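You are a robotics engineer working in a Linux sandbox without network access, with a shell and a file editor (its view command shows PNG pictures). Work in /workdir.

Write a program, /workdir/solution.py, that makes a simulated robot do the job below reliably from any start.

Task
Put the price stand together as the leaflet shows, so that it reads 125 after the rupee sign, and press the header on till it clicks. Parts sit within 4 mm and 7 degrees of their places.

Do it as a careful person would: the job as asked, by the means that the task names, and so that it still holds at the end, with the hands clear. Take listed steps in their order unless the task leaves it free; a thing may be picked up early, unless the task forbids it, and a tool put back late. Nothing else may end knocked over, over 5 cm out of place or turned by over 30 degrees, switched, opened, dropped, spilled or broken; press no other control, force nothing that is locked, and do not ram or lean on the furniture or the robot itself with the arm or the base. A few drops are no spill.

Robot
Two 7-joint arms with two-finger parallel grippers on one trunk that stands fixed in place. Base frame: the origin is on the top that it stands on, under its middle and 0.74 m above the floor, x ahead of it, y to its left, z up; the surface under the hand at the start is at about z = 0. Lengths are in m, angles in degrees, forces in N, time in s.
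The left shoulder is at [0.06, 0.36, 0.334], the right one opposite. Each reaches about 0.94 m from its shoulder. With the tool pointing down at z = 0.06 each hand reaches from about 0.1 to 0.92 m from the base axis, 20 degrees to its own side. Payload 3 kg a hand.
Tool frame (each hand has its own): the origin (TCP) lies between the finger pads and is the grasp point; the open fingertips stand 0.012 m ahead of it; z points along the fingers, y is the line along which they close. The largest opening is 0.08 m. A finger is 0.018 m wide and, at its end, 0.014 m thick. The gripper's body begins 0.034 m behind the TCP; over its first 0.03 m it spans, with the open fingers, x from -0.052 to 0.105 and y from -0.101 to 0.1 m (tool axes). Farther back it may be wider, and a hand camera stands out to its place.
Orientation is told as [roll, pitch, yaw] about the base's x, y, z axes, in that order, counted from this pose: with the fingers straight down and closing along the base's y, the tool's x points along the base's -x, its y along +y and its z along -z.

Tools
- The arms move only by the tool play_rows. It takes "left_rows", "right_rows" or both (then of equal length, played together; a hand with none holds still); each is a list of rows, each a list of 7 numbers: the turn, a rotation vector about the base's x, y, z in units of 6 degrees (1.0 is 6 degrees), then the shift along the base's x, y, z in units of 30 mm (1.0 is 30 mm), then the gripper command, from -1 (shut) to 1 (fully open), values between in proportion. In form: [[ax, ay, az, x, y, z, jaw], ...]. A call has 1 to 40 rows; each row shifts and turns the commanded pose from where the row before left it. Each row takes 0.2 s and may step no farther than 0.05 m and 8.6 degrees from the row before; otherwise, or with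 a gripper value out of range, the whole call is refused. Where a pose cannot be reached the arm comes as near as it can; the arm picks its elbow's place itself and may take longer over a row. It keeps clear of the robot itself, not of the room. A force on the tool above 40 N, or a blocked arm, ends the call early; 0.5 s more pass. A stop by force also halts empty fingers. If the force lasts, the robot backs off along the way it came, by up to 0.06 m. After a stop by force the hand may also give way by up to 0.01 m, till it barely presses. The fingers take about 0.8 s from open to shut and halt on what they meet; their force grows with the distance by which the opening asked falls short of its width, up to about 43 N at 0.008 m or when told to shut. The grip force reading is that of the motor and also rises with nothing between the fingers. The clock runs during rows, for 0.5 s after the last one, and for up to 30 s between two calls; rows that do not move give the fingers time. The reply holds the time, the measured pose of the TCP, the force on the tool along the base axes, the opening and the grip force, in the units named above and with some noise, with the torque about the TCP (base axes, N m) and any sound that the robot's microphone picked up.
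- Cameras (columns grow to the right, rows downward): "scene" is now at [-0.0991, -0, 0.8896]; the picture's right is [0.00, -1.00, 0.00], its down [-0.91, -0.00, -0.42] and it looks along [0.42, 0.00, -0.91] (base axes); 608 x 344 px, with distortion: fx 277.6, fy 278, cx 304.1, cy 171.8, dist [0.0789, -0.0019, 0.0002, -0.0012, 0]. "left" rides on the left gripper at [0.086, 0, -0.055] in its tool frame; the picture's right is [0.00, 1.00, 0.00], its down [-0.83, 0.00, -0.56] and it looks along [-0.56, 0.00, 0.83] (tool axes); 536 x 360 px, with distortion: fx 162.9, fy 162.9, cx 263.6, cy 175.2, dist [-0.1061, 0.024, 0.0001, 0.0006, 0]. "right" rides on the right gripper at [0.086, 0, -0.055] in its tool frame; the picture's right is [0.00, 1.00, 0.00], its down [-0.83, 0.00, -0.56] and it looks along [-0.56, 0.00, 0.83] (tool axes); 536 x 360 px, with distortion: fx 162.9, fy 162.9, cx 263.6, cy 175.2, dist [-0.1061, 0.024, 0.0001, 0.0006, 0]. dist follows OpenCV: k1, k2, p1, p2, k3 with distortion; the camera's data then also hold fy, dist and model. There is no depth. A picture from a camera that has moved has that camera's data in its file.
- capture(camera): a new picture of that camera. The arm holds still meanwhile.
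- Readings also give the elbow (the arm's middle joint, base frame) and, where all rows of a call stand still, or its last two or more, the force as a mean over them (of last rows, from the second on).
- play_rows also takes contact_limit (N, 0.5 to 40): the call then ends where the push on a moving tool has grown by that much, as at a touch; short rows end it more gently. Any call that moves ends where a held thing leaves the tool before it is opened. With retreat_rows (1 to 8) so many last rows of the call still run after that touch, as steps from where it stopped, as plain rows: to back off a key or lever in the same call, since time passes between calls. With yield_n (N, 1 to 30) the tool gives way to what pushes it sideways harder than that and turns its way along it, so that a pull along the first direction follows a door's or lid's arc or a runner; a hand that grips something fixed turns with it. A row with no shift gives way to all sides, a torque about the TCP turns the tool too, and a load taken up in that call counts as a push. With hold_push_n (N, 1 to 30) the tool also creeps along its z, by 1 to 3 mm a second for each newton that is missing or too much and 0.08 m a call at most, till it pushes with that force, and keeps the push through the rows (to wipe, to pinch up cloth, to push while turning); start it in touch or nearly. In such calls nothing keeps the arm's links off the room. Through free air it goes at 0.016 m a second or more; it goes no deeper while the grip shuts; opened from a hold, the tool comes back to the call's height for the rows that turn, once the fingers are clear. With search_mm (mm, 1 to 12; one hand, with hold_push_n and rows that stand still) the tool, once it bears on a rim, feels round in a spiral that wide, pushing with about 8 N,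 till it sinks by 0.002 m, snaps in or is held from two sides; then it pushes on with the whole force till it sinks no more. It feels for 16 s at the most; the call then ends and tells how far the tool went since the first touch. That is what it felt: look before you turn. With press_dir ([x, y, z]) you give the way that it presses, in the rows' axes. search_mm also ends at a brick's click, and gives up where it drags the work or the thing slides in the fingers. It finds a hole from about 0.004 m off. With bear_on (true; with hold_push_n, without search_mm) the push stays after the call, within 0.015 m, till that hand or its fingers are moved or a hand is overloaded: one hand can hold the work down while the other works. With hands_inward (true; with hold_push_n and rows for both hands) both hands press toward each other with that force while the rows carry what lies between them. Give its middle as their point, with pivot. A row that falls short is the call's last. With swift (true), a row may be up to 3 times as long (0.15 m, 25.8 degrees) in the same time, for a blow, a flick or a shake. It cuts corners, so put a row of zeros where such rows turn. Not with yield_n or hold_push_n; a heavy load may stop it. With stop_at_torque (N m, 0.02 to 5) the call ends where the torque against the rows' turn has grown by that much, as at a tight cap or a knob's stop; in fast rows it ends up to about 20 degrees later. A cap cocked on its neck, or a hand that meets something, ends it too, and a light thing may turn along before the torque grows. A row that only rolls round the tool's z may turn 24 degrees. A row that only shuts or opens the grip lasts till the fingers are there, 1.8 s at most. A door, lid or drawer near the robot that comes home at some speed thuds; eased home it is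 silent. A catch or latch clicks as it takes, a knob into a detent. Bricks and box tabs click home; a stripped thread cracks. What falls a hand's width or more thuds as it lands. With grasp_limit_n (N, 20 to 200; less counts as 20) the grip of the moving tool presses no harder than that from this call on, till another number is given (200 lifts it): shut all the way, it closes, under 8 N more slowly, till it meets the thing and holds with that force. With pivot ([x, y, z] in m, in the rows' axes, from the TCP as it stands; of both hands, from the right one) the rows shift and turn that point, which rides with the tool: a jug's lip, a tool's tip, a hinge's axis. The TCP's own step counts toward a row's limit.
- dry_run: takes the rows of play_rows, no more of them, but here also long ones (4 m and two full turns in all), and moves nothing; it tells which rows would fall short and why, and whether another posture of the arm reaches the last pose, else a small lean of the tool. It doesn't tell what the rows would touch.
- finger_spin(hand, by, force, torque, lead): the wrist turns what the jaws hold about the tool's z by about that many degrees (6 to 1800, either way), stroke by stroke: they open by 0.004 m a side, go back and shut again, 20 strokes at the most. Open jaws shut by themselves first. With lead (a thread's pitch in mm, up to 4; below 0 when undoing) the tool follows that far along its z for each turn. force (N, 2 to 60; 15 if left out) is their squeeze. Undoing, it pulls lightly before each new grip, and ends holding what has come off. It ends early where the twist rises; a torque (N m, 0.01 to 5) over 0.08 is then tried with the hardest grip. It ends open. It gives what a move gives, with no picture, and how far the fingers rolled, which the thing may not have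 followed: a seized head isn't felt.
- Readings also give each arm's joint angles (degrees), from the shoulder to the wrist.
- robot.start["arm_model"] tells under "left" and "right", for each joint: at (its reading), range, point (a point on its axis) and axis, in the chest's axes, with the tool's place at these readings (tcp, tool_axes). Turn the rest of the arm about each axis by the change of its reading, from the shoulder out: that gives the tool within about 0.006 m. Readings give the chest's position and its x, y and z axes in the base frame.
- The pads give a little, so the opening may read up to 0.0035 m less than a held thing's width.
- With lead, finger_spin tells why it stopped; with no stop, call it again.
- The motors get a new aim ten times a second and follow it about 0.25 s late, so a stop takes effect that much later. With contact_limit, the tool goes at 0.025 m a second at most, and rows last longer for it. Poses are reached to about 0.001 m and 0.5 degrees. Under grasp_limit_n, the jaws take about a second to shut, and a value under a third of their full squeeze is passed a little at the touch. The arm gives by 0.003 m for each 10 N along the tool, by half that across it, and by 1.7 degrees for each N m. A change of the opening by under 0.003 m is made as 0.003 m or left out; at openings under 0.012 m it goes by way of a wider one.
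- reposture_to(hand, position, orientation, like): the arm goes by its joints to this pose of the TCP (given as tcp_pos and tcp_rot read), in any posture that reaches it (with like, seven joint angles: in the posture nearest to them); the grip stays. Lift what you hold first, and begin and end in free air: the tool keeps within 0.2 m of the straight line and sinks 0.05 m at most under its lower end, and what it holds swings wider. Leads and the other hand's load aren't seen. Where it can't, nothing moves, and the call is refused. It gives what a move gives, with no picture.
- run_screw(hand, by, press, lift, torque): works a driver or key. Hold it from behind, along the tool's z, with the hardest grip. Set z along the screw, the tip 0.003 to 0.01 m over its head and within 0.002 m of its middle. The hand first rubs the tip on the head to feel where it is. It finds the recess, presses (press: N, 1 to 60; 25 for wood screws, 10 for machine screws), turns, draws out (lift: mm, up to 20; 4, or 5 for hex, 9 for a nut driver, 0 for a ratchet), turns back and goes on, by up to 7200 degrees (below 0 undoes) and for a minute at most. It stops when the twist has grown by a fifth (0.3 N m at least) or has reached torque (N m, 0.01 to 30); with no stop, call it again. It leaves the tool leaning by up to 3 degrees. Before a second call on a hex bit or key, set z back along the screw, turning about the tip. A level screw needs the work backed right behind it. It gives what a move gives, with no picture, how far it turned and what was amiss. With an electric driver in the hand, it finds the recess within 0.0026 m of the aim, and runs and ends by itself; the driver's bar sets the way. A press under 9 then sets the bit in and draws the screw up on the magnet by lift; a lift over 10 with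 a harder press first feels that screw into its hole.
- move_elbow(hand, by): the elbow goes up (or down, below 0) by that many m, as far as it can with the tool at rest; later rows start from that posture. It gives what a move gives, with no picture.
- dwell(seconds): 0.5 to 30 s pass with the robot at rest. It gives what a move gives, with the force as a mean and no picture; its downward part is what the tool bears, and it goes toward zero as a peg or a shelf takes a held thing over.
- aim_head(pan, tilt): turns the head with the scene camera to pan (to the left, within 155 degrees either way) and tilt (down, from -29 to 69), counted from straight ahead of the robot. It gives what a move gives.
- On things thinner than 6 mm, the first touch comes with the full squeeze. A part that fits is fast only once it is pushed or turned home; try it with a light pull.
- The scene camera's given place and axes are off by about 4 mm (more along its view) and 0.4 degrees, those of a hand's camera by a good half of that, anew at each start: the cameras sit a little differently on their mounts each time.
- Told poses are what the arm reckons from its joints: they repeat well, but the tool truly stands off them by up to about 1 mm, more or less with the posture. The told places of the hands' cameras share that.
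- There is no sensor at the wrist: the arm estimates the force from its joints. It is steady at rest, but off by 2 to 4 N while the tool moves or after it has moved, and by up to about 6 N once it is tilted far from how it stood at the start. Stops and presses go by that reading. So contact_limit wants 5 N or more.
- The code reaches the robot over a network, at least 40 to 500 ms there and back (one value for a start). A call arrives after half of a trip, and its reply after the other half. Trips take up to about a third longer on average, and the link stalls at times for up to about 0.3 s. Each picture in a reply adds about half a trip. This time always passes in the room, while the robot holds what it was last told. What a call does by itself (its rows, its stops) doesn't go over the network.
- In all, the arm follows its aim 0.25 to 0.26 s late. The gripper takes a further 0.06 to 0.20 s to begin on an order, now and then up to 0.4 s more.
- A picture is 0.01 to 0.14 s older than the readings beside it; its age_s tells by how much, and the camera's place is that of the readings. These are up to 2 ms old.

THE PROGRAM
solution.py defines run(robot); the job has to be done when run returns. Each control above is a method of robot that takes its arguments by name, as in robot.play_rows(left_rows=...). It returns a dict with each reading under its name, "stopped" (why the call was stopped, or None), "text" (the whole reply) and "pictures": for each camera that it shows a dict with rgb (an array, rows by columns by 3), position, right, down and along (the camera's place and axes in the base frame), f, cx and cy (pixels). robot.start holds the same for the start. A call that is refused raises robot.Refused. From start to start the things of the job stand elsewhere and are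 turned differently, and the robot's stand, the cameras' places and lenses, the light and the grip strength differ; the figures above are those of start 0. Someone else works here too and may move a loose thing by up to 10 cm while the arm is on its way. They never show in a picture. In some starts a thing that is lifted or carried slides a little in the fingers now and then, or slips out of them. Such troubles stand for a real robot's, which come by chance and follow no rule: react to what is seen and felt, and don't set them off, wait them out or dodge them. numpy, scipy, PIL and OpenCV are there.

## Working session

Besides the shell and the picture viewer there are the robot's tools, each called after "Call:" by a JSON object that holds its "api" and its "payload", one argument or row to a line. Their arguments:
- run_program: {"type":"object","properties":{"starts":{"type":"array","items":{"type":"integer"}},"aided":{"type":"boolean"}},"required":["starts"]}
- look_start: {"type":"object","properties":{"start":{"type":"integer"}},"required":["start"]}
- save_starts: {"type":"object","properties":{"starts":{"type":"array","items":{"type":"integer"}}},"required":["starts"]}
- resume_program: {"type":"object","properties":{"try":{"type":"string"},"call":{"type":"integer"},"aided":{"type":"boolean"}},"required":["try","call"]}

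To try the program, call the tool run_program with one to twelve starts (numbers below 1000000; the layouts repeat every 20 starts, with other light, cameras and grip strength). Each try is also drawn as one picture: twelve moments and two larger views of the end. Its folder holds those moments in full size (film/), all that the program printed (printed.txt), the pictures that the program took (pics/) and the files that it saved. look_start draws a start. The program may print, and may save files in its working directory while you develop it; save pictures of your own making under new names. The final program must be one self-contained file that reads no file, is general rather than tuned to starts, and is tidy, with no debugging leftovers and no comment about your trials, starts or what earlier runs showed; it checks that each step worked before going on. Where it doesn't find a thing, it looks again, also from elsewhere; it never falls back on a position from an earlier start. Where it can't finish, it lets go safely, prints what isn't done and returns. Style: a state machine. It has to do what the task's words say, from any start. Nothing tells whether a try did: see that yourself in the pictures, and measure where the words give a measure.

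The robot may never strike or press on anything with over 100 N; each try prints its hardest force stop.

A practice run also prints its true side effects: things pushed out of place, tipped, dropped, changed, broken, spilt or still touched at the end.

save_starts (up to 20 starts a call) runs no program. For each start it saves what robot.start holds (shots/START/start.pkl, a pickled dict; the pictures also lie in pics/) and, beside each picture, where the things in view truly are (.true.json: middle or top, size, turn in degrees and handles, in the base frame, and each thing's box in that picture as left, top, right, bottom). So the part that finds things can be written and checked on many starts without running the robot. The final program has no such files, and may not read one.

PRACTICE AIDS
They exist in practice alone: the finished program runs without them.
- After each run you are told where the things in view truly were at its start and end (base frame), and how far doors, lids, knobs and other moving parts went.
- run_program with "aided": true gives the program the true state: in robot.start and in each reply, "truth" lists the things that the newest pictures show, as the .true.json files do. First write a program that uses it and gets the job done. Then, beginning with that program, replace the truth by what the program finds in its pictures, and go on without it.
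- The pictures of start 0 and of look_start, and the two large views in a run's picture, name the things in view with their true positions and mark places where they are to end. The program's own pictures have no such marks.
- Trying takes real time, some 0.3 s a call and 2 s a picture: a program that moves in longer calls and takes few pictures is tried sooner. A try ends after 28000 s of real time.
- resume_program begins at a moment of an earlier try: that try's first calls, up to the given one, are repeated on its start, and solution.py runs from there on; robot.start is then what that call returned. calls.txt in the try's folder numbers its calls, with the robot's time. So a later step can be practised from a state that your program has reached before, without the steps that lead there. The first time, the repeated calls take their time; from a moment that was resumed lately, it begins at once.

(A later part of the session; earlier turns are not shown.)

```bash
cd /workdir && sed -n 330,800p dev/p5_job.py
```

```text
    def let_go(self, kind):
        self.arm.laden = False
        self.arm.grip(kind.thickness + 0.016)
        self.arm.go(shifted(self.arm.pose, (0, 0, 0.04)), step=0.01)

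    def slide(self, root, shift):
        """Slide the bare foot by its socket, or a holder by a part that stands in it. False if out of reach."""
        handles = [root] if root is self.foot else [part for part in self.family(root) if part is not root]
        for handle in sorted(handles, key=lambda part: abs(np.cross(part.pose()[:3, 3] - root.pose()[:3, 3], shift)[2])):
            kind = Kind(*FOOT_GRIP) if handle is root else self.kinds.get(handle.name, Kind(*TILE_GRIP))
            plan = self.first_in_reach(handle, kind, shift)
            if plan:
                if self.take_hold(handle, kind, plan):
                    start = self.arm.pose
                    self.arm.move(shifted(start, shift), step=0.002, contact_limit=15)
                    moved = difference(start, self.arm.pose)[:3] * (1, 1, 0)
                    root.put(None, shifted(root.pose(), 0.95 * moved), ON_TABLE)
                    self.slid[root] = self.slid[root] + moved
                    self.stuck_arms.clear()
                    self.let_go(kind)
                return True
        return False

    def push_down(self, stages, force):
        """Along the seat's axis, by stages of (length, step), till the force has grown by so much."""
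        down, rows = -self.kind.place()[:3, 2], []
        for length, step in stages:
            count = max(1, int(np.ceil(length / step)))
            rows += [self.arm.row(np.r_[down * max(length, 0) / count, 0, 0, 0])] * count
        self.arm.play(rows, contact_limit=force)

    def draw_out(self):
        """Lift the held part along the seat's axis till it is well over the rim."""
        length = self.kind.depth + 0.02 - self.height_over_seat()
        self.arm.go(shifted(self.arm.pose, length * self.kind.place()[:3, 2]), step=0.005)

    # ---- the states; each returns the next

    def begin(self):
        self.arm.draw_in()
        self.idle.park()
        self.arm.unpark()
        return self.survey

    def swap_arms(self):
        self.count("changing hands", 6)
        self.rise()
        self.arm.park()
        self.arm, self.idle = self.idle, self.arm
        self.arm.unpark()
        return self.survey

    def survey(self):
        """Find the foot and the holder that is needed next, from further look-outs if need be."""
        self.count("looking round", 14)
        self.rise()
        needed = [self.foot] + ([] if self.load() else [self.source()])
        if not self.load():
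            self.arm.set_opening(0.08)
        self.views = []
        across = -self.arm.sign
        for look_outs in LOOK_OUTS:
            self.look(*[hand_pose((x, 0.03 + across * y, TRAVEL + 0.02), across * yaw) for x, y, yaw in look_outs])
            if self.track(*needed):
                for root in self.roots:
                    if not root.known():
                        self.locate(root)
                return self.carry if self.load() else self.choose
        if self.load():
            raise Trouble("the foot was not found")
        return self.swap_arms

    def read_tiles(self):
        """Tell the tiles in the holder apart."""
        self.count("reading the tiles", 4)
        scores = self.signs_on(self.tiles)
        if scores is None:
            return self.swap_arms
        names = {list(SIGNS)[sign]: self.tiles[row] for row, sign in zip(*linear_sum_assignment(-scores))
                 if scores[row, sign] > 0.6}
        if any(name not in names for name in POCKETS):
            return self.survey
        for name, tile in names.items():
            tile.name = name
        self.parts.update(names)
        return self.choose

    def arrange(self):
        """Slide the bare foot a little if some part could not be brought to it where it stands."""
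        costs = self.outlook(ORDER)
        if costs.max() == NO_WAY and self.count("placing the foot", 9) < 4:
            deepest = max(self.foot.pose()[0, 3], self.rack.pose()[0, 3] + 0.035)     # the leaflet stands behind
            for cost, shift in self.rated_shifts(self.foot, ORDER):
                if cost < costs.sum() - 2 and self.foot.pose()[0, 3] + shift[0] <= deepest:
                    return self.survey if self.slide(self.foot, shift) else self.swap_arms
        self.arranged = True
        return self.choose

    def choose(self):
        """Settle on an arm and a grip for the next part."""
        if not self.tiles_read():
            return self.read_tiles
        if not self.arranged:
            return self.arrange
        if not self.source().known():
            return self.swap_arms
        self.count("planning", 20)
        self.rise()
        own, other = (NO_WAY if arm in self.stuck_arms else self.least_cost(arm, self.todo[0])
                      for arm in (self.arm, self.idle))
        if other < NO_WAY and (own == NO_WAY or other + 1.2 < own):
            return self.swap_arms
        self.plan = self.first_in_reach(self.part, self.kind) if own < NO_WAY else None
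        if self.plan:
            return self.pick
        self.stuck_arms.add(self.arm)
        return self.swap_arms if other < NO_WAY else self.make_room

    def make_room(self):
        """Slide the holder a little, to where an arm can take the next part."""
        self.count("making room", 6)
        holder, name = self.source(), self.todo[0]
        for_other_arm = []
        for cost, shift in self.rated_shifts(holder, [name])[:12]:
            with unchanged([holder]):
                holder.put(None, shifted(holder.pose(), 0.85 * shift), ON_TABLE)
                helps = self.first_in_reach(self.part, self.kind) is not None
                if self.least_cost(self.idle, name) < NO_WAY:
                    for_other_arm.append(shift)
            if helps and self.slide(holder, shift):
                return self.survey
        if not for_other_arm:
            raise Trouble("no arm can reach the next part")
        return self.survey if self.idle.parked and self.slide(holder, for_other_arm[0]) else self.swap_arms

    def pick(self):
        """Grip the part, in its holder or, to press it again, in its seat."""
        self.count("picking up", 8)
        part, plan = self.part, self.plan
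        if not self.take_hold(part, self.kind, plan):
            return self.survey
        self.origin = part.parent, part.seat, plan.turn_from
        off = difference(plan.grip, inv(part.pose() @ plan.turn_from) @ self.arm.pose) * (0, 1, 1, 1, 0, 0)
        grip = advanced(plan.grip, off)
        self.gripped, seated = inv(grip), part.parent is self.kind.carrier
        part.put(self.arm, self.gripped, IN_FINGERS, grip[:3, 3])
        self.arm.laden, self.pressed_home = True, False
        if seated:
            return self.press
        self.arm.go(shifted(self.arm.pose, (0, 0, 0.025)), step=0.005)
        return self.carry

    def carry(self):
        self.rise()
        self.arm.go(self.gate(self.over_seat(0)), step=0.025)
        self.views = []
        self.look()
        return self.align if self.track(self.foot) else self.survey

    def align(self):
        """Look at the part and its seat together: from both sides, then from just over the rim."""
        self.count("lining up", 2 * len(AIMS))
        mouth = self.kind.depth
        for height, aside in ((0.03, 0.03), (0.022, -0.03)):
            self.look(self.clear_of(self.over_seat(mouth + height, aside)))
            if not self.track(self.foot):
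                return self.survey
        self.arm.go(self.clear_of(self.over_seat(mouth + 0.022)))
        free = self.arm.move(self.over_seat(mouth + 0.007), step=0.004, contact_limit=6)
        self.look()
        if not self.track(self.foot):
            return self.survey
        if free and len(self.views) >= 3:
            return self.insert
        self.draw_out()
        return self.align

    def insert(self):
        """Feed the part in gently. If it lands on the rim, look again and try the next aim."""
        mouth, attempt = self.kind.depth, self.count("fitting the part", len(AIMS))
        goal = self.over_seat(mouth + 0.003, *AIMS[attempt - 1])
        self.arm.sounds.clear()
        if self.home_in(goal, self.part.in_parent()[:3, 3], 0.25 * MM):
            self.push_down([(0.008, 0.001), (mouth - 0.008, 0.003), (0.009, 0.001)], 6)
        if self.height_over_seat() > 2.5 * MM:
            self.views = []
            self.look()
        if self.height_over_seat() < mouth - 0.005:
            return self.press
        self.draw_out()
        return self.align

    def press(self):
        """Push the part home: the header till it clicks, the others till they stand on the floor of their seats."""
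        clips = self.todo[0] == "header"

        def home():
            if clips:
                return any("snap" in sound or "click" in sound for sound in self.arm.sounds)
            return self.height_over_seat() < 2.5 * MM

        for k, force in enumerate(self.kind.pushes):
            if not home() or (k == 0 and self.part not in self.tiles):
                self.push_down([(max(self.height_over_seat(), 0) + 0.004 + 0.0005 * force, 0.001)], force)
        self.pressed_home = home() or (clips and self.height_over_seat() < 1.0 * MM)
        if self.pressed_home:
            return self.release
        self.draw_out()
        self.views = []
        return self.align

    def release(self):
        self.let_go(self.kind)
        return self.check

    def check(self):
        """See that the part sits in its place."""
        part, kind = self.part, self.kind
        part.put(kind.carrier, kind.seat, IN_POCKET if part in self.tiles else IN_SOCKET)
        self.arm.set_opening(0.07)
        start, front = self.arm.pose, kind.place()[:3, 0]
        self.views = []
        self.look(*[self.clear_of(shifted(start, aside * front)) for aside in (0.035, -0.04)])
        if not self.track(self.foot):
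            self.look(self.gate(start))
            if not self.track(self.foot):
                raise Trouble("the stand is no longer in view")
        rises = np.arange(-2, kind.depth / MM + 5, 0.5) * MM
        scores = sum(scan(view, part, self.scene(), kind.seat, -rises)[0] for view in self.views) / len(self.views)
        rise = rises[np.argmax(scores + 0.08 * (rises < 1.5 * MM))]
        part.put(kind.carrier, kind.seat @ pose((0, 0, rise * (rise > 2.5 * MM))), part.play)
        self.track(self.foot)
        if support(self.views, part, self.scene()) < 0.5:
            part.put(*self.origin[:2], IN_HOLDER)
            return self.survey
        if rise > 2.5 * MM or not self.pressed_home:
            self.plan.turn_from = self.plan.turn_to
            return self.pick
        self.todo.pop(0)
        self.stuck_arms.clear()
        return self.choose if self.todo else self.finish

    def lost(self):
        """The part has left the fingers: it may have sunk into its seat, or back into its holder."""
        self.count("holding on to the part", 4)
        over_seat = norm((inv(self.kind.place()) @ self.part.pose())[:2, 3]) < 0.004
        self.part.put(*self.origin[:2], IN_HOLDER)
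        self.let_go(self.kind)
        return self.check if over_seat else self.survey

    def back_off(self):
        self.count("getting clear", 3)
        self.arm.move(shifted(self.arm.pose, (0, 0, 0.03)), step=0.01)
        return self.survey

    def give_up(self):
        """Stand a held part back in its holder, and lift the hand clear."""
        if self.load():
            holder, seat, turn = self.origin
            tool = holder.pose() @ seat @ turn @ inv(self.part.in_parent())
            self.rise()
            self.arm.go(self.gate(tool), shifted(tool, (0, 0, 0.04)))
            self.arm.move(shifted(tool, (0, 0, -0.003)), step=0.003, contact_limit=6)
            self.part.put(holder, seat, IN_HOLDER)
            self.let_go(self.kind)
        self.rise()

    def finish(self):
        """Read the stand from the front, and leave it with the hands clear."""
        self.rise()
        scores = self.signs_on([self.parts[name] for name in POCKETS])
        if scores is not None:
            print("The stand reads:", " ".join(list(SIGNS)[row.argmax()] if row.max() > 0.5 else "?" for row in scores))


def run(robot):
    job = Job(robot)
    state, failed = job.begin, False
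    while state:
        try:
            state = state()
        except (Slipped, Bumped, Trouble, robot.Refused) as trouble:
            if failed or not job.todo:
                return
            if isinstance(trouble, Slipped):
                state = job.lost
            elif isinstance(trouble, Bumped):
                state = job.back_off
            else:
                print(f"Not done: {', '.join(job.todo)} ({trouble})")
                state, failed = job.give_up, True
```

```bash
cd /workdir && cat dev/debug.py
```

```text
# ======================= DEV ONLY =======================
import pickle, time, traceback, re as _re
np.set_printoptions(precision=2, suppress=True, linewidth=200)
_NAMES={'foot':'price stand foot','stem':'square stem','frame':'price frame','header':'offer header','rupee':'rupee sign tile','1':'figure one tile','2':'figure two tile','5':'figure five tile','3':'figure three tile','7':'figure seven tile','parts holder':'parts holder','tile holder':'tile holder'}
U=np.array([1e3,1e3,1e3,57.3,57.3,57.3])
class _Rec:
    def __init__(s,robot):
        s._r=robot; s.start=robot.start; s.Refused=robot.Refused; s.calls=[]; s.truth={}; s.t=0; s.f=open('log.txt','w')
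    def log(s,*a): print('%3d %6.1f'%(len(s.calls),s.t),*a,file=s.f,flush=True)
    def __getattr__(s,name):
        def call(**kw):
            try: r=getattr(s._r,name)(**kw)
            except s.Refused as e:
                s.calls.append((name,kw,'REFUSED '+str(e))); s.log('   REFUSED',name,e); raise
            s.calls.append((name,kw,r)); s.t=r.get('t',s.t)
            if name=='capture' and r.get('truth'):
                t=r['truth']; s.truth={x['name']:x for x in (t['things'] if isinstance(t,dict) else t)}
            extra=[l for l in r['text'].split('\n') if not _re.match(r'(t|left_[\w ]+|right_[\w ]+|chest [\w]+|head pan, tilt|truth):',l) and 'joints allow' not in l]
            extra=[l.replace('the force on the tool changed by as much as was asked','touch').split('; the commanded pose now lies')[0] for l in extra]
            if name=='dry_run':
                if 'every row' not in r['text']: s.log('   dry',_re.sub(r'; another.*|.*fall short: row [\d, ]*','',r['text'].replace('\n',' '))[:90])
            elif name!='capture' and ((r['stopped'] and 'contact_limit' not in kw) or any('touch' not in l for l in extra)): s.log('   !!',name,{k:v for k,v in kw.items() if 'rows' not in k},'STOP' if r['stopped'] else '',' | '.join(extra)[:260])
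            return r
        return call
def _wrap(cls,name,after=None,before=None):
    f=getattr(cls,name)
    def g(self,*a,**k):
        if before: before(self,*a)
        r=f(self,*a,**k)
        if after: after(self,r,*a)
        return r
    g.__name__=name; setattr(cls,name,g)
def _off(job,b):
    t=job.robot.truth.get(_NAMES.get(b.name))
    if not t: return ''
    P=b.pose(); c=carry(P,[0,0,b.height/2])
    return 'T%s/%.1f/t%s'%(((c-t['centre'])*1e3).round(1),wrap(heading(P)-t['yaw']-90,90),t['tilt'])
def _track(job,r,*roots):
    sc=job.scene(); out=[]
    show=list(roots)+([job.part] if job.todo and job.todo[0] in job.parts else [])+([job.kind.carrier] if job.todo and job.foot in roots else [])
    for b in dict.fromkeys(show):
        if b.known(): out.append('%s s%.2f %s %s'%(b.name[:6],support(job.views,b,sc),'' if b.parent is None else (b.error*U).round(1),_off(job,b)))
    job.robot.log('  track',r,len(job.views),' ; '.join(out))
    if _HOOK: _HOOK(job,roots)
_HOOK=None
_wrap(Job,'track',_track)
_wrap(Job,'home_in',lambda j,r,goal,tip,*a: j.robot.log('  home_in',r,(difference(goal@pose(tip),j.arm.pose@pose(tip))*U).round(2),'F',j.arm.force))
_wrap(Job,'push_down',lambda j,r,st,force: j.robot.log('  pushed',force,'h=%.2f'%(j.height_over_seat()*1e3),'over mouth %.2f'%((j.height_over_seat()-j.kind.depth)*1e3),'F',j.arm.force))
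_fs=Job.follow_slide
def _follow(j):
    a=j.part.in_parent(); s=j.part.seat; _fs(j)
    if j.part.seat is not s: j.robot.log('  SLIDE',j.part.name,(difference(a,j.part.in_parent())*U).round(1),_off(j,j.part))
Job.follow_slide=_follow
_wrap(Job,'slide',lambda j,r,root,shift: j.robot.log('  slide',root.name,(shift*1e3).round(),r,(j.slid[root]*1e3).round()))
_wrap(Job,'outlook',lambda j,r,names: j.robot.log('  outlook',r) if len(names)>1 and not any(f.name=='rated_shifts' for f in traceback.extract_stack()) else None)
_su=support
def support(views,body,scene):
    r=_su(views,body,scene); f=traceback.extract_stack()[-2]
    if f.name in('check','take_hold'): views[0].arm.robot.log('  seen',f.name,body.name,'%.2f'%r,'z %.1f'%(body.seat[2,3]*1e3))
    return r
_tr=trial
def trial(views,body,scene,seat,play,reaches):
    r=_tr(views,body,scene,seat,play,reaches)
    if r[0]<0.8: views[0].arm.robot.log('  trial',body.name,'%.2f'%r[0],(r[1][:3,3]*1e3).round(1))
    return r
_wrap(Arm,'grip',lambda a,r,w: a.robot.log('  grip',round(w,3),a.width,'F',a.force))
_wrap(Job,'first_in_reach',lambda j,r,b,*a: j.robot.log('  plan',j.arm.side[0],b.name,r and 'c%.1f o%d y%d l%d %d>%d'%(r.cost,r.grip[1,3]*1e3,round(heading(r.grip@FINGERS_DOWN)),round(np.degrees(np.arcsin(-r.grip[2,0]))),round(heading(r.turn_from)),round(heading(r.turn_to)))))
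_rs=read_sign
def read_sign(views,tile,scene):
    m=_rs(views,tile,scene); views[0].arm.robot.log('  sign',list(SIGNS)[m.argmax()],np.sort(m)[-2:].round(2)); return m
def _diff(j):
    t=j.robot.truth
    try: T=lambda b:(carry(b.pose(),[0,0,b.height/2])-t[_NAMES[b.name]]['centre'])*1e3; d=T(j.part)-T(j.kind.carrier)
    except KeyError: return '?'
    fw=-j.arm.pose[:3,0]*(1,1,0); fw/=norm(fw); return (np.array([fw,np.cross([0,0,1],fw),[0,0,1]])@d).round(1)
for _n in [n for n in 'begin swap_arms survey read_tiles choose make_room pick lost carry align insert press release check arrange back_off finish give_up feel search regrip'.split() if hasattr(Job,n)]:
    def _b(j,*a,_n=_n):
        h=' h=%.1f F=%s w=%.1f'%(j.height_over_seat()*1e3,j.arm.force,j.arm.width*1e3) if j.load() and j.todo else ''
        j.robot.log(_n.upper(),j.todo[:1],j.arm.side[0],h,'D %s mount %s'%(_diff(j),(j.arm.mount_error*U).round(2)) if _n in('insert',) else '')
    _wrap(Job,_n,before=_b)
_run=run
def run(robot):
    rec=_Rec(robot); t0=time.time()
    try: _run(rec)
    except Exception:
        rec.log(traceback.format_exc()); print("CRASH",traceback.format_exc().splitlines()[-1][:80])
    finally:
        rec.log('END cpu %.0f'%(time.time()-t0))
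        if type(robot).__name__!='Fake':
            for c in rec.calls:
                if isinstance(c[2],dict):
                    for p in c[2].get('pictures',{}).values(): p['rgb']=int(p['rgb'].sum())
            pickle.dump(dict(start=rec.start,calls=rec.calls),open('rec.pkl','wb'))
```

Call:
{"api": "run_program", "payload": {
  "starts": [62,68,69,70,72,73,75,76,78,79],
  "aided": true
}}

```text
start 62: the program ran to its end; ended at 609 s after 407 calls; force stops 0; side effects: none; picture: runs/015_start62/film.png
truly, at the start (base frame, m): price stand foot middle [0.226, 0.0, 0.023], turned 168.0 degrees; square stem middle [0.164, 0.261, 0.049], turned -93.0 degrees; price frame middle [0.296, 0.255, 0.057], turned -93.0 degrees; rupee sign tile middle [0.178, -0.209, 0.043], turned -91.0 degrees; figure one tile middle [0.248, -0.273, 0.065], turned -91.0 degrees; figure two tile middle [0.249, -0.145, 0.065], turned -91.0 degrees; figure five tile middle [0.179, -0.145, 0.043], turned -91.0 degrees; offer header middle [0.222, 0.258, 0.053], turned -93.0 degrees; price stand leaflet middle [0.473, -0.008, 0.133], turned -94.0 degrees; figure three tile middle [0.248, -0.209, 0.065], turned -91.0 degrees; parts holder middle [0.232, 0.258, 0.017], turned -93.0 degrees
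truly, at the end (base frame, m): price stand foot middle [0.242, 0.023, 0.023], turned 169.0 degrees; square stem middle [0.242, 0.024, 0.057], turned -101.0 degrees; price frame middle [0.242, 0.024, 0.118], turned -101.0 degrees; rupee sign tile middle [0.256, 0.095, 0.142], turned -101.0 degrees; figure one tile middle [0.247, 0.047, 0.142], turned -101.0 degrees; figure two tile middle [0.238, 0.0, 0.142], turned -101.0 degrees; figure five tile middle [0.229, -0.047, 0.142], turned -101.0 degrees; offer header middle [0.242, 0.024, 0.192], turned -101.0 degrees; figure three tile middle [0.248, -0.209, 0.065], turned -91.0 degrees; price stand leaflet middle [0.473, -0.008, 0.133], turned -94.0 degrees; tile holder middle [0.213, -0.209, 0.02], turned -91.0 degrees; parts holder middle [0.274, 0.257, 0.017], turned -93.0 degrees; figure seven tile middle [0.178, -0.273, 0.043], turned -91.0 degrees
The stand reads: rupee 1 2 5

start 68: the program ran to its end; ended at 854 s after 550 calls; force stops 0; side effects: none; picture: runs/015_start68/film.png
truly, at the start (base frame, m): price stand foot middle [0.303, -0.032, 0.023], turned 158.0 degrees; square stem middle [0.263, 0.234, 0.049], turned -77.0 degrees; price frame middle [0.392, 0.265, 0.057], turned -77.0 degrees; rupee sign tile middle [0.291, -0.259, 0.043], turned -83.0 degrees; figure one tile middle [0.368, -0.314, 0.065], turned -83.0 degrees; figure two tile middle [0.353, -0.187, 0.065], turned -83.0 degrees; figure five tile middle [0.283, -0.196, 0.043], turned -83.0 degrees; offer header middle [0.32, 0.248, 0.053], turned -77.0 degrees; price stand leaflet middle [0.566, -0.057, 0.133], turned -90.0 degrees; figure three tile middle [0.36, -0.251, 0.065], turned -83.0 degrees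; figure seven tile middle [0.299, -0.323, 0.043], turned -83.0 degrees; tile holder middle [0.326, -0.255, 0.02], turned -83.0 degrees; parts holder middle [0.329, 0.25, 0.017], turned -77.0 degrees
truly, at the end (base frame, m): price stand foot middle [0.303, 0.009, 0.023], turned 158.0 degrees; square stem middle [0.302, 0.008, 0.057], turned -111.0 degrees; price frame middle [0.303, 0.008, 0.118], turned -111.0 degrees; rupee sign tile middle [0.329, 0.075, 0.142], turned -111.0 degrees; figure one tile middle [0.312, 0.03, 0.142], turned -111.0 degrees; figure two tile middle [0.294, -0.015, 0.142], turned -111.0 degrees; figure five tile middle [0.276, -0.059, 0.142], turned -112.0 degrees; offer header middle [0.303, 0.008, 0.192], turned -112.0 degrees; parts holder middle [0.329, 0.25, 0.017], turned -77.0 degrees; figure three tile middle [0.36, -0.251, 0.065], turned -83.0 degrees; price stand leaflet middle [0.566, -0.057, 0.133], turned -90.0 degrees; tile holder middle [0.325, -0.255, 0.02], turned -83.0 degrees; figure seven tile middle [0.299, -0.323, 0.043], turned -83.0 degrees
The stand reads: rupee 1 2 5

start 69: the program ran to its end; ended at 460 s after 284 calls; force stops 0; side effects: none; picture: runs/015_start69/film.png
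truly, at the start (base frame, m): price stand foot middle [0.263, 0.1, 0.023], turned 21.0 degrees; square stem middle [0.258, 0.354, 0.049], turned -94.0 degrees; price frame middle [0.39, 0.345, 0.057], turned -94.0 degrees; rupee sign tile middle [0.295, -0.108, 0.043], turned -86.0 degrees; figure one tile middle [0.369, -0.167, 0.065], turned -86.0 degrees; figure two tile middle [0.361, -0.039, 0.065], turned -86.0 degrees; figure five tile middle [0.291, -0.044, 0.043], turned -86.0 degrees; offer header middle [0.316, 0.35, 0.053], turned -94.0 degrees; price stand leaflet middle [0.583, 0.22, 0.133], turned -84.0 degrees; figure three tile middle [0.365, -0.103, 0.065], turned -86.0 degrees; parts holder middle [0.326, 0.349, 0.017], turned -94.0 degrees; tile holder middle [0.33, -0.105, 0.02], turned -86.0 degrees; figure seven tile middle [0.3, -0.172, 0.043], turned -86.0 degrees
truly, at the end (base frame, m): price stand foot middle [0.263, 0.1, 0.023], turned 21.0 degrees; square stem middle [0.263, 0.1, 0.057], turned -69.0 degrees; price frame middle [0.263, 0.1, 0.118], turned -69.0 degrees; rupee sign tile middle [0.238, 0.167, 0.142], turned -69.0 degrees; figure one tile middle [0.255, 0.122, 0.142], turned -69.0 degrees; figure two tile middle [0.272, 0.078, 0.142], turned -69.0 degrees; figure five tile middle [0.289, 0.032, 0.142], turned -69.0 degrees; offer header middle [0.264, 0.1, 0.192], turned -69.0 degrees; figure three tile middle [0.365, -0.103, 0.065], turned -86.0 degrees; tile holder middle [0.33, -0.105, 0.02], turned -86.0 degrees; figure seven tile middle [0.299, -0.172, 0.043], turned -86.0 degrees; parts holder middle [0.326, 0.349, 0.017], turned -94.0 degrees; price stand leaflet middle [0.583, 0.22, 0.133], turned -84.0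 degrees
The stand reads: rupee 1 2 5

start 70: the program ran to its end; ended at 779 s after 664 calls; force stops 0; side effects: none; picture: runs/015_start70/film.png
truly, at the start (base frame, m): price stand foot middle [0.361, 0.108, 0.023], turned -120.0 degrees; square stem middle [0.266, 0.417, 0.049], turned -102.0 degrees; price frame middle [0.396, 0.389, 0.057], turned -102.0 degrees; rupee sign tile middle [0.29, -0.106, 0.043], turned -92.0 degrees; figure one tile middle [0.358, -0.172, 0.065], turned -92.0 degrees; figure two tile middle [0.361, -0.044, 0.065], turned -92.0 degrees; figure five tile middle [0.291, -0.042, 0.043], turned -92.0 degrees; offer header middle [0.323, 0.405, 0.053], turned -102.0 degrees; figure three tile middle [0.36, -0.108, 0.065], turned -92.0 degrees; tile holder middle [0.325, -0.107, 0.02], turned -92.0 degrees; price stand leaflet middle [0.58, 0.199, 0.133], turned -86.0 degrees; figure seven tile middle [0.288, -0.17, 0.043], turned -92.0 degrees; parts holder middle [0.333, 0.403, 0.017], turned -102.0 degrees
truly, at the end (base frame, m): price stand foot middle [0.361, 0.108, 0.023], turned -120.0 degrees; square stem middle [0.361, 0.108, 0.057], turned -120.0 degrees; price frame middle [0.361, 0.108, 0.118], turned -120.0 degrees; rupee sign tile middle [0.397, 0.172, 0.142], turned -120.0 degrees; figure one tile middle [0.372, 0.13, 0.142], turned -120.0 degrees; figure two tile middle [0.349, 0.088, 0.142], turned -120.0 degrees; figure five tile middle [0.325, 0.046, 0.142], turned -120.0 degrees; offer header middle [0.361, 0.108, 0.192], turned -119.0 degrees; price stand leaflet middle [0.58, 0.199, 0.133], turned -86.0 degrees; figure three tile middle [0.36, -0.108, 0.065], turned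 -92.0 degrees; tile holder middle [0.325, -0.107, 0.02], turned -92.0 degrees; parts holder middle [0.355, 0.394, 0.017], turned -102.0 degrees; figure seven tile middle [0.288, -0.17, 0.043], turned -92.0 degrees
The stand reads: rupee 1 2 5

start 72: the program ran to its end; ended at 609 s after 406 calls; force stops 0; side effects: none; picture: runs/015_start72/film.png
truly, at the start (base frame, m): price stand foot middle [0.229, 0.008, 0.023], turned 51.0 degrees; square stem middle [0.21, 0.254, 0.049], turned -84.0 degrees; price frame middle [0.343, 0.267, 0.057], turned -84.0 degrees; rupee sign tile middle [0.245, -0.206, 0.043], turned -93.0 degrees; figure one tile middle [0.312, -0.273, 0.065], turned -93.0 degrees; figure two tile middle [0.318, -0.146, 0.065], turned -93.0 degrees; figure five tile middle [0.248, -0.142, 0.043], turned -93.0 degrees; offer header middle [0.268, 0.259, 0.053], turned -84.0 degrees; price stand leaflet middle [0.514, -0.014, 0.133], turned -90.0 degrees; parts holder middle [0.278, 0.26, 0.017], turned -84.0 degrees; figure three tile middle [0.315, -0.21, 0.065], turned -93.0 degrees; tile holder middle [0.28, -0.208, 0.02], turned -93.0 degrees; figure seven tile middle [0.242, -0.27, 0.043], turned -93.0 degrees
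truly, at the end (base frame, m): price stand foot middle [0.229, 0.007, 0.023], turned 51.0 degrees; square stem middle [0.229, 0.007, 0.057], turned -129.0 degrees; price frame middle [0.229, 0.007, 0.118], turned -130.0 degrees; rupee sign tile middle [0.275, 0.063, 0.142], turned -130.0 degrees; figure one tile middle [0.244, 0.026, 0.142], turned -130.0 degrees; figure two tile middle [0.214, -0.011, 0.142], turned -129.0 degrees; figure five tile middle [0.182, -0.048, 0.142], turned -130.0 degrees; offer header middle [0.229, 0.007, 0.192], turned -130.0 degrees; parts holder middle [0.276, 0.26, 0.017], turned -84.0 degrees; figure three tile middle [0.314, -0.209, 0.065], turned -93.0 degrees; tile holder middle [0.279, -0.208, 0.02], turned -93.0 degrees; price stand leaflet middle [0.514, -0.014, 0.133], turned -90.0 degrees; figure seven tile middle [0.242, -0.27, 0.043], turned -93.0 degrees
The stand reads: rupee 1 2 5

start 73: the program ran to its end; ended at 586 s after 438 calls; force stops 0; side effects: none; picture: runs/015_start73/film.png
truly, at the start (base frame, m): price stand foot middle [0.327, -0.042, 0.023], turned -137.0 degrees; square stem middle [0.266, 0.216, 0.049], turned -100.0 degrees; price frame middle [0.397, 0.193, 0.057], turned -100.0 degrees; rupee sign tile middle [0.275, -0.259, 0.043], turned -94.0 degrees; figure one tile middle [0.34, -0.328, 0.065], turned -94.0 degrees; figure two tile middle [0.349, -0.2, 0.065], turned -94.0 degrees; figure five tile middle [0.279, -0.195, 0.043], turned -94.0 degrees; offer header middle [0.323, 0.206, 0.053], turned -100.0 degrees; price stand leaflet middle [0.587, 0.043, 0.133], turned -95.0 degrees; figure three tile middle [0.344, -0.264, 0.065], turned -94.0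 degrees; parts holder middle [0.333, 0.204, 0.017], turned -100.0 degrees; figure seven tile middle [0.27, -0.323, 0.043], turned -94.0 degrees; tile holder middle [0.309, -0.262, 0.02], turned -94.0 degrees
truly, at the end (base frame, m): price stand foot middle [0.302, -0.027, 0.023], turned -137.0 degrees; square stem middle [0.302, -0.027, 0.057], turned -137.0 degrees; price frame middle [0.302, -0.027, 0.118], turned -137.0 degrees; rupee sign tile middle [0.355, 0.023, 0.142], turned -137.0 degrees; figure one tile middle [0.319, -0.011, 0.142], turned -137.0 degrees; figure two tile middle [0.284, -0.043, 0.142], turned -137.0 degrees; figure five tile middle [0.249, -0.076, 0.142], turned -138.0 degrees; offer header middle [0.302, -0.027, 0.192], turned -137.0 degrees; parts holder middle [0.332, 0.204, 0.017], turned -100.0 degrees; figure three tile middle [0.344, -0.264, 0.065], turned -94.0 degrees; price stand leaflet middle [0.587, 0.043, 0.133], turned -95.0 degrees; tile holder middle [0.309, -0.262, 0.02], turned -94.0 degrees; figure seven tile middle [0.27, -0.323, 0.043], turned -94.0 degrees
The stand reads: rupee 1 2 5

start 75: the program ran to its end; ended at 799 s after 695 calls; force stops 0; side effects: none; picture: runs/015_start75/film.png
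truly, at the start (base frame, m): price stand foot middle [0.198, 0.027, 0.023], turned -49.0 degrees; square stem middle [0.159, 0.281, 0.049], turned -96.0 degrees; price frame middle [0.291, 0.267, 0.057], turned -96.0 degrees; rupee sign tile middle [0.182, -0.207, 0.043], turned -88.0 degrees; figure one tile middle [0.254, -0.269, 0.065], turned -88.0 degrees; figure two tile middle [0.25, -0.141, 0.065], turned -88.0 degrees; figure five tile middle [0.18, -0.143, 0.043], turned -88.0 degrees; offer header middle [0.216, 0.274, 0.053], turned -96.0 degrees; figure three tile middle [0.252, -0.205, 0.065], turned -88.0 degrees; tile holder middle [0.217, -0.206, 0.02], turned -88.0 degrees; figure seven tile middle [0.184, -0.271, 0.043], turned -88.0 degrees; price stand leaflet middle [0.485, 0.057, 0.133], turned -97.0 degrees
truly, at the end (base frame, m): price stand foot middle [0.198, 0.027, 0.023], turned -49.0 degrees; square stem middle [0.198, 0.027, 0.057], turned -139.0 degrees; price frame middle [0.198, 0.027, 0.118], turned -139.0 degrees; rupee sign tile middle [0.253, 0.074, 0.142], turned -139.0 degrees; figure one tile middle [0.216, 0.043, 0.142], turned -139.0 degrees; figure two tile middle [0.18, 0.011, 0.142], turned -139.0 degrees; figure five tile middle [0.144, -0.02, 0.142], turned -139.0 degrees; offer header middle [0.198, 0.027, 0.192], turned -139.0 degrees; parts holder middle [0.267, 0.271, 0.017], turned -96.0 degrees; figure three tile middle [0.252, -0.205, 0.065], turned -88.0 degrees; price stand leaflet middle [0.485, 0.057, 0.133], turned -97.0 degrees; tile holder middle [0.217, -0.206, 0.02], turned -88.0 degrees; figure seven tile middle [0.184, -0.271, 0.043], turned -88.0 degrees
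The stand reads: rupee 1 2 5

start 76: the program ran to its end; ended at 591 s after 450 calls; force stops 0; side effects: none; picture: runs/015_start76/film.png
truly, at the start (base frame, m): price stand foot middle [0.309, -0.032, 0.023], turned -120.0 degrees; square stem middle [0.261, 0.215, 0.049], turned -75.0 degrees; price frame middle [0.39, 0.249, 0.057], turned -75.0 degrees; rupee sign tile middle [0.293, -0.26, 0.043], turned -89.0 degrees; figure one tile middle [0.364, -0.323, 0.065], turned -89.0 degrees; figure two tile middle [0.361, -0.195, 0.065], turned -89.0 degrees; figure five tile middle [0.291, -0.196, 0.043], turned -89.0 degrees; offer header middle [0.317, 0.23, 0.053], turned -75.0 degrees; price stand leaflet middle [0.563, -0.04, 0.133], turned -91.0 degrees; figure three tile middle [0.363, -0.259, 0.065], turned -89.0 degrees; tile holder middle [0.328, -0.26, 0.02], turned -89.0 degrees; figure seven tile middle [0.294, -0.324, 0.043], turned -89.0 degrees; parts holder middle [0.327, 0.233, 0.017], turned -75.0 degrees
truly, at the end (base frame, m): price stand foot middle [0.281, -0.032, 0.023], turned -120.0 degrees; square stem middle [0.281, -0.032, 0.057], turned -120.0 degrees; price frame middle [0.281, -0.032, 0.118], turned -119.0 degrees; rupee sign tile middle [0.316, 0.03, 0.142], turned -119.0 degrees; figure one tile middle [0.293, -0.012, 0.142], turned -119.0 degrees; figure two tile middle [0.27, -0.053, 0.142], turned -119.0 degrees; figure five tile middle [0.246, -0.096, 0.142], turned -119.0 degrees; offer header middle [0.281, -0.032, 0.192], turned -119.0 degrees; figure three tile middle [0.363, -0.259, 0.065], turned -89.0 degrees; parts holder middle [0.327, 0.233, 0.017], turned -75.0 degrees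; price stand leaflet middle [0.563, -0.04, 0.133], turned -91.0 degrees; tile holder middle [0.328, -0.26, 0.02], turned -89.0 degrees; figure seven tile middle [0.294, -0.324, 0.043], turned -89.0 degrees
The stand reads: rupee 1 2 5

start 78: the program ran to its end; ended at 597 s after 410 calls; force stops 0; side effects: none; picture: runs/015_start78/film.png
truly, at the start (base frame, m): price stand foot middle [0.163, -0.038, 0.023], turned 76.0 degrees; square stem middle [0.162, 0.231, 0.049], turned -88.0 degrees; price frame middle [0.295, 0.236, 0.057], turned -88.0 degrees; rupee sign tile middle [0.177, -0.258, 0.043], turned -95.0 degrees; figure one tile middle [0.241, -0.328, 0.065], turned -95.0 degrees; figure two tile middle [0.252, -0.201, 0.065], turned -95.0 degrees; figure five tile middle [0.183, -0.195, 0.043], turned -95.0 degrees; offer header middle [0.22, 0.233, 0.053], turned -88.0 degrees; price stand leaflet middle [0.431, -0.125, 0.133], turned -91.0 degrees; parts holder middle [0.23, 0.234, 0.017], turned -88.0 degrees; figure three tile middle [0.247, -0.265, 0.065], turned -95.0 degrees; tile holder middle [0.212, -0.262, 0.02], turned -95.0 degrees; figure seven tile middle [0.171, -0.322, 0.043], turned -95.0 degrees
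truly, at the end (base frame, m): price stand foot middle [0.163, -0.038, 0.023], turned 76.0 degrees; square stem middle [0.163, -0.038, 0.057], turned -104.0 degrees; price frame middle [0.163, -0.038, 0.118], turned -104.0 degrees; rupee sign tile middle [0.181, 0.032, 0.142], turned -105.0 degrees; figure one tile middle [0.169, -0.014, 0.142], turned -104.0 degrees; figure two tile middle [0.157, -0.061, 0.142], turned -105.0 degrees; figure five tile middle [0.145, -0.108, 0.142], turned -104.0 degrees; offer header middle [0.163, -0.038, 0.192], turned -105.0 degrees; figure three tile middle [0.279, -0.254, 0.065], turned -95.0 degrees; price stand leaflet middle [0.431, -0.125, 0.133], turned -91.0 degrees; tile holder middle [0.244, -0.25, 0.02], turned -96.0 degrees; figure seven tile middle [0.202, -0.309, 0.043], turned -96.0 degrees; parts holder middle [0.23, 0.234, 0.017], turned -88.0 degrees
The stand reads: rupee 1 2 5

start 79: the program ran to its end; ended at 377 s after 257 calls; force stops 0; side effects: none; picture: runs/015_start79/film.png
truly, at the start (base frame, m): price stand foot middle [0.215, 0.057, 0.023], turned 80.0 degrees; square stem middle [0.208, 0.264, 0.049], turned -85.0 degrees; price frame middle [0.34, 0.275, 0.057], turned -85.0 degrees; rupee sign tile middle [0.234, -0.213, 0.043], turned -91.0 degrees; figure one tile middle [0.303, -0.279, 0.065], turned -91.0 degrees; figure two tile middle [0.305, -0.151, 0.065], turned -91.0 degrees; figure five tile middle [0.235, -0.149, 0.043], turned -91.0 degrees; offer header middle [0.266, 0.269, 0.053], turned -85.0 degrees; price stand leaflet middle [0.514, 0.102, 0.133], turned -85.0 degrees; figure three tile middle [0.304, -0.215, 0.065], turned -91.0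 degrees; tile holder middle [0.269, -0.214, 0.02], turned -91.0 degrees; figure seven tile middle [0.233, -0.277, 0.043], turned -91.0 degrees; parts holder middle [0.276, 0.27, 0.017], turned -85.0 degrees
truly, at the end (base frame, m): price stand foot middle [0.209, 0.038, 0.023], turned 80.0 degrees; square stem middle [0.21, 0.038, 0.057], turned -100.0 degrees; price frame middle [0.339, 0.295, 0.067], turned -86.0 degrees; rupee sign tile middle [0.234, -0.213, 0.043], turned -91.0 degrees; figure one tile middle [0.303, -0.279, 0.065], turned -91.0 degrees; figure two tile middle [0.305, -0.151, 0.065], turned -91.0 degrees; figure five tile middle [0.235, -0.149, 0.043], turned -91.0 degrees; offer header middle [0.266, 0.269, 0.053], turned -85.0 degrees; price stand leaflet middle [0.514, 0.102, 0.133], turned -85.0 degrees; parts holder middle [0.276, 0.27, 0.017], turned -85.0 degrees; figure three tile middle [0.304, -0.215, 0.065], turned -91.0 degrees
Not done: frame, rupee, 1, 2, 5, header (picking up did not succeed)
```

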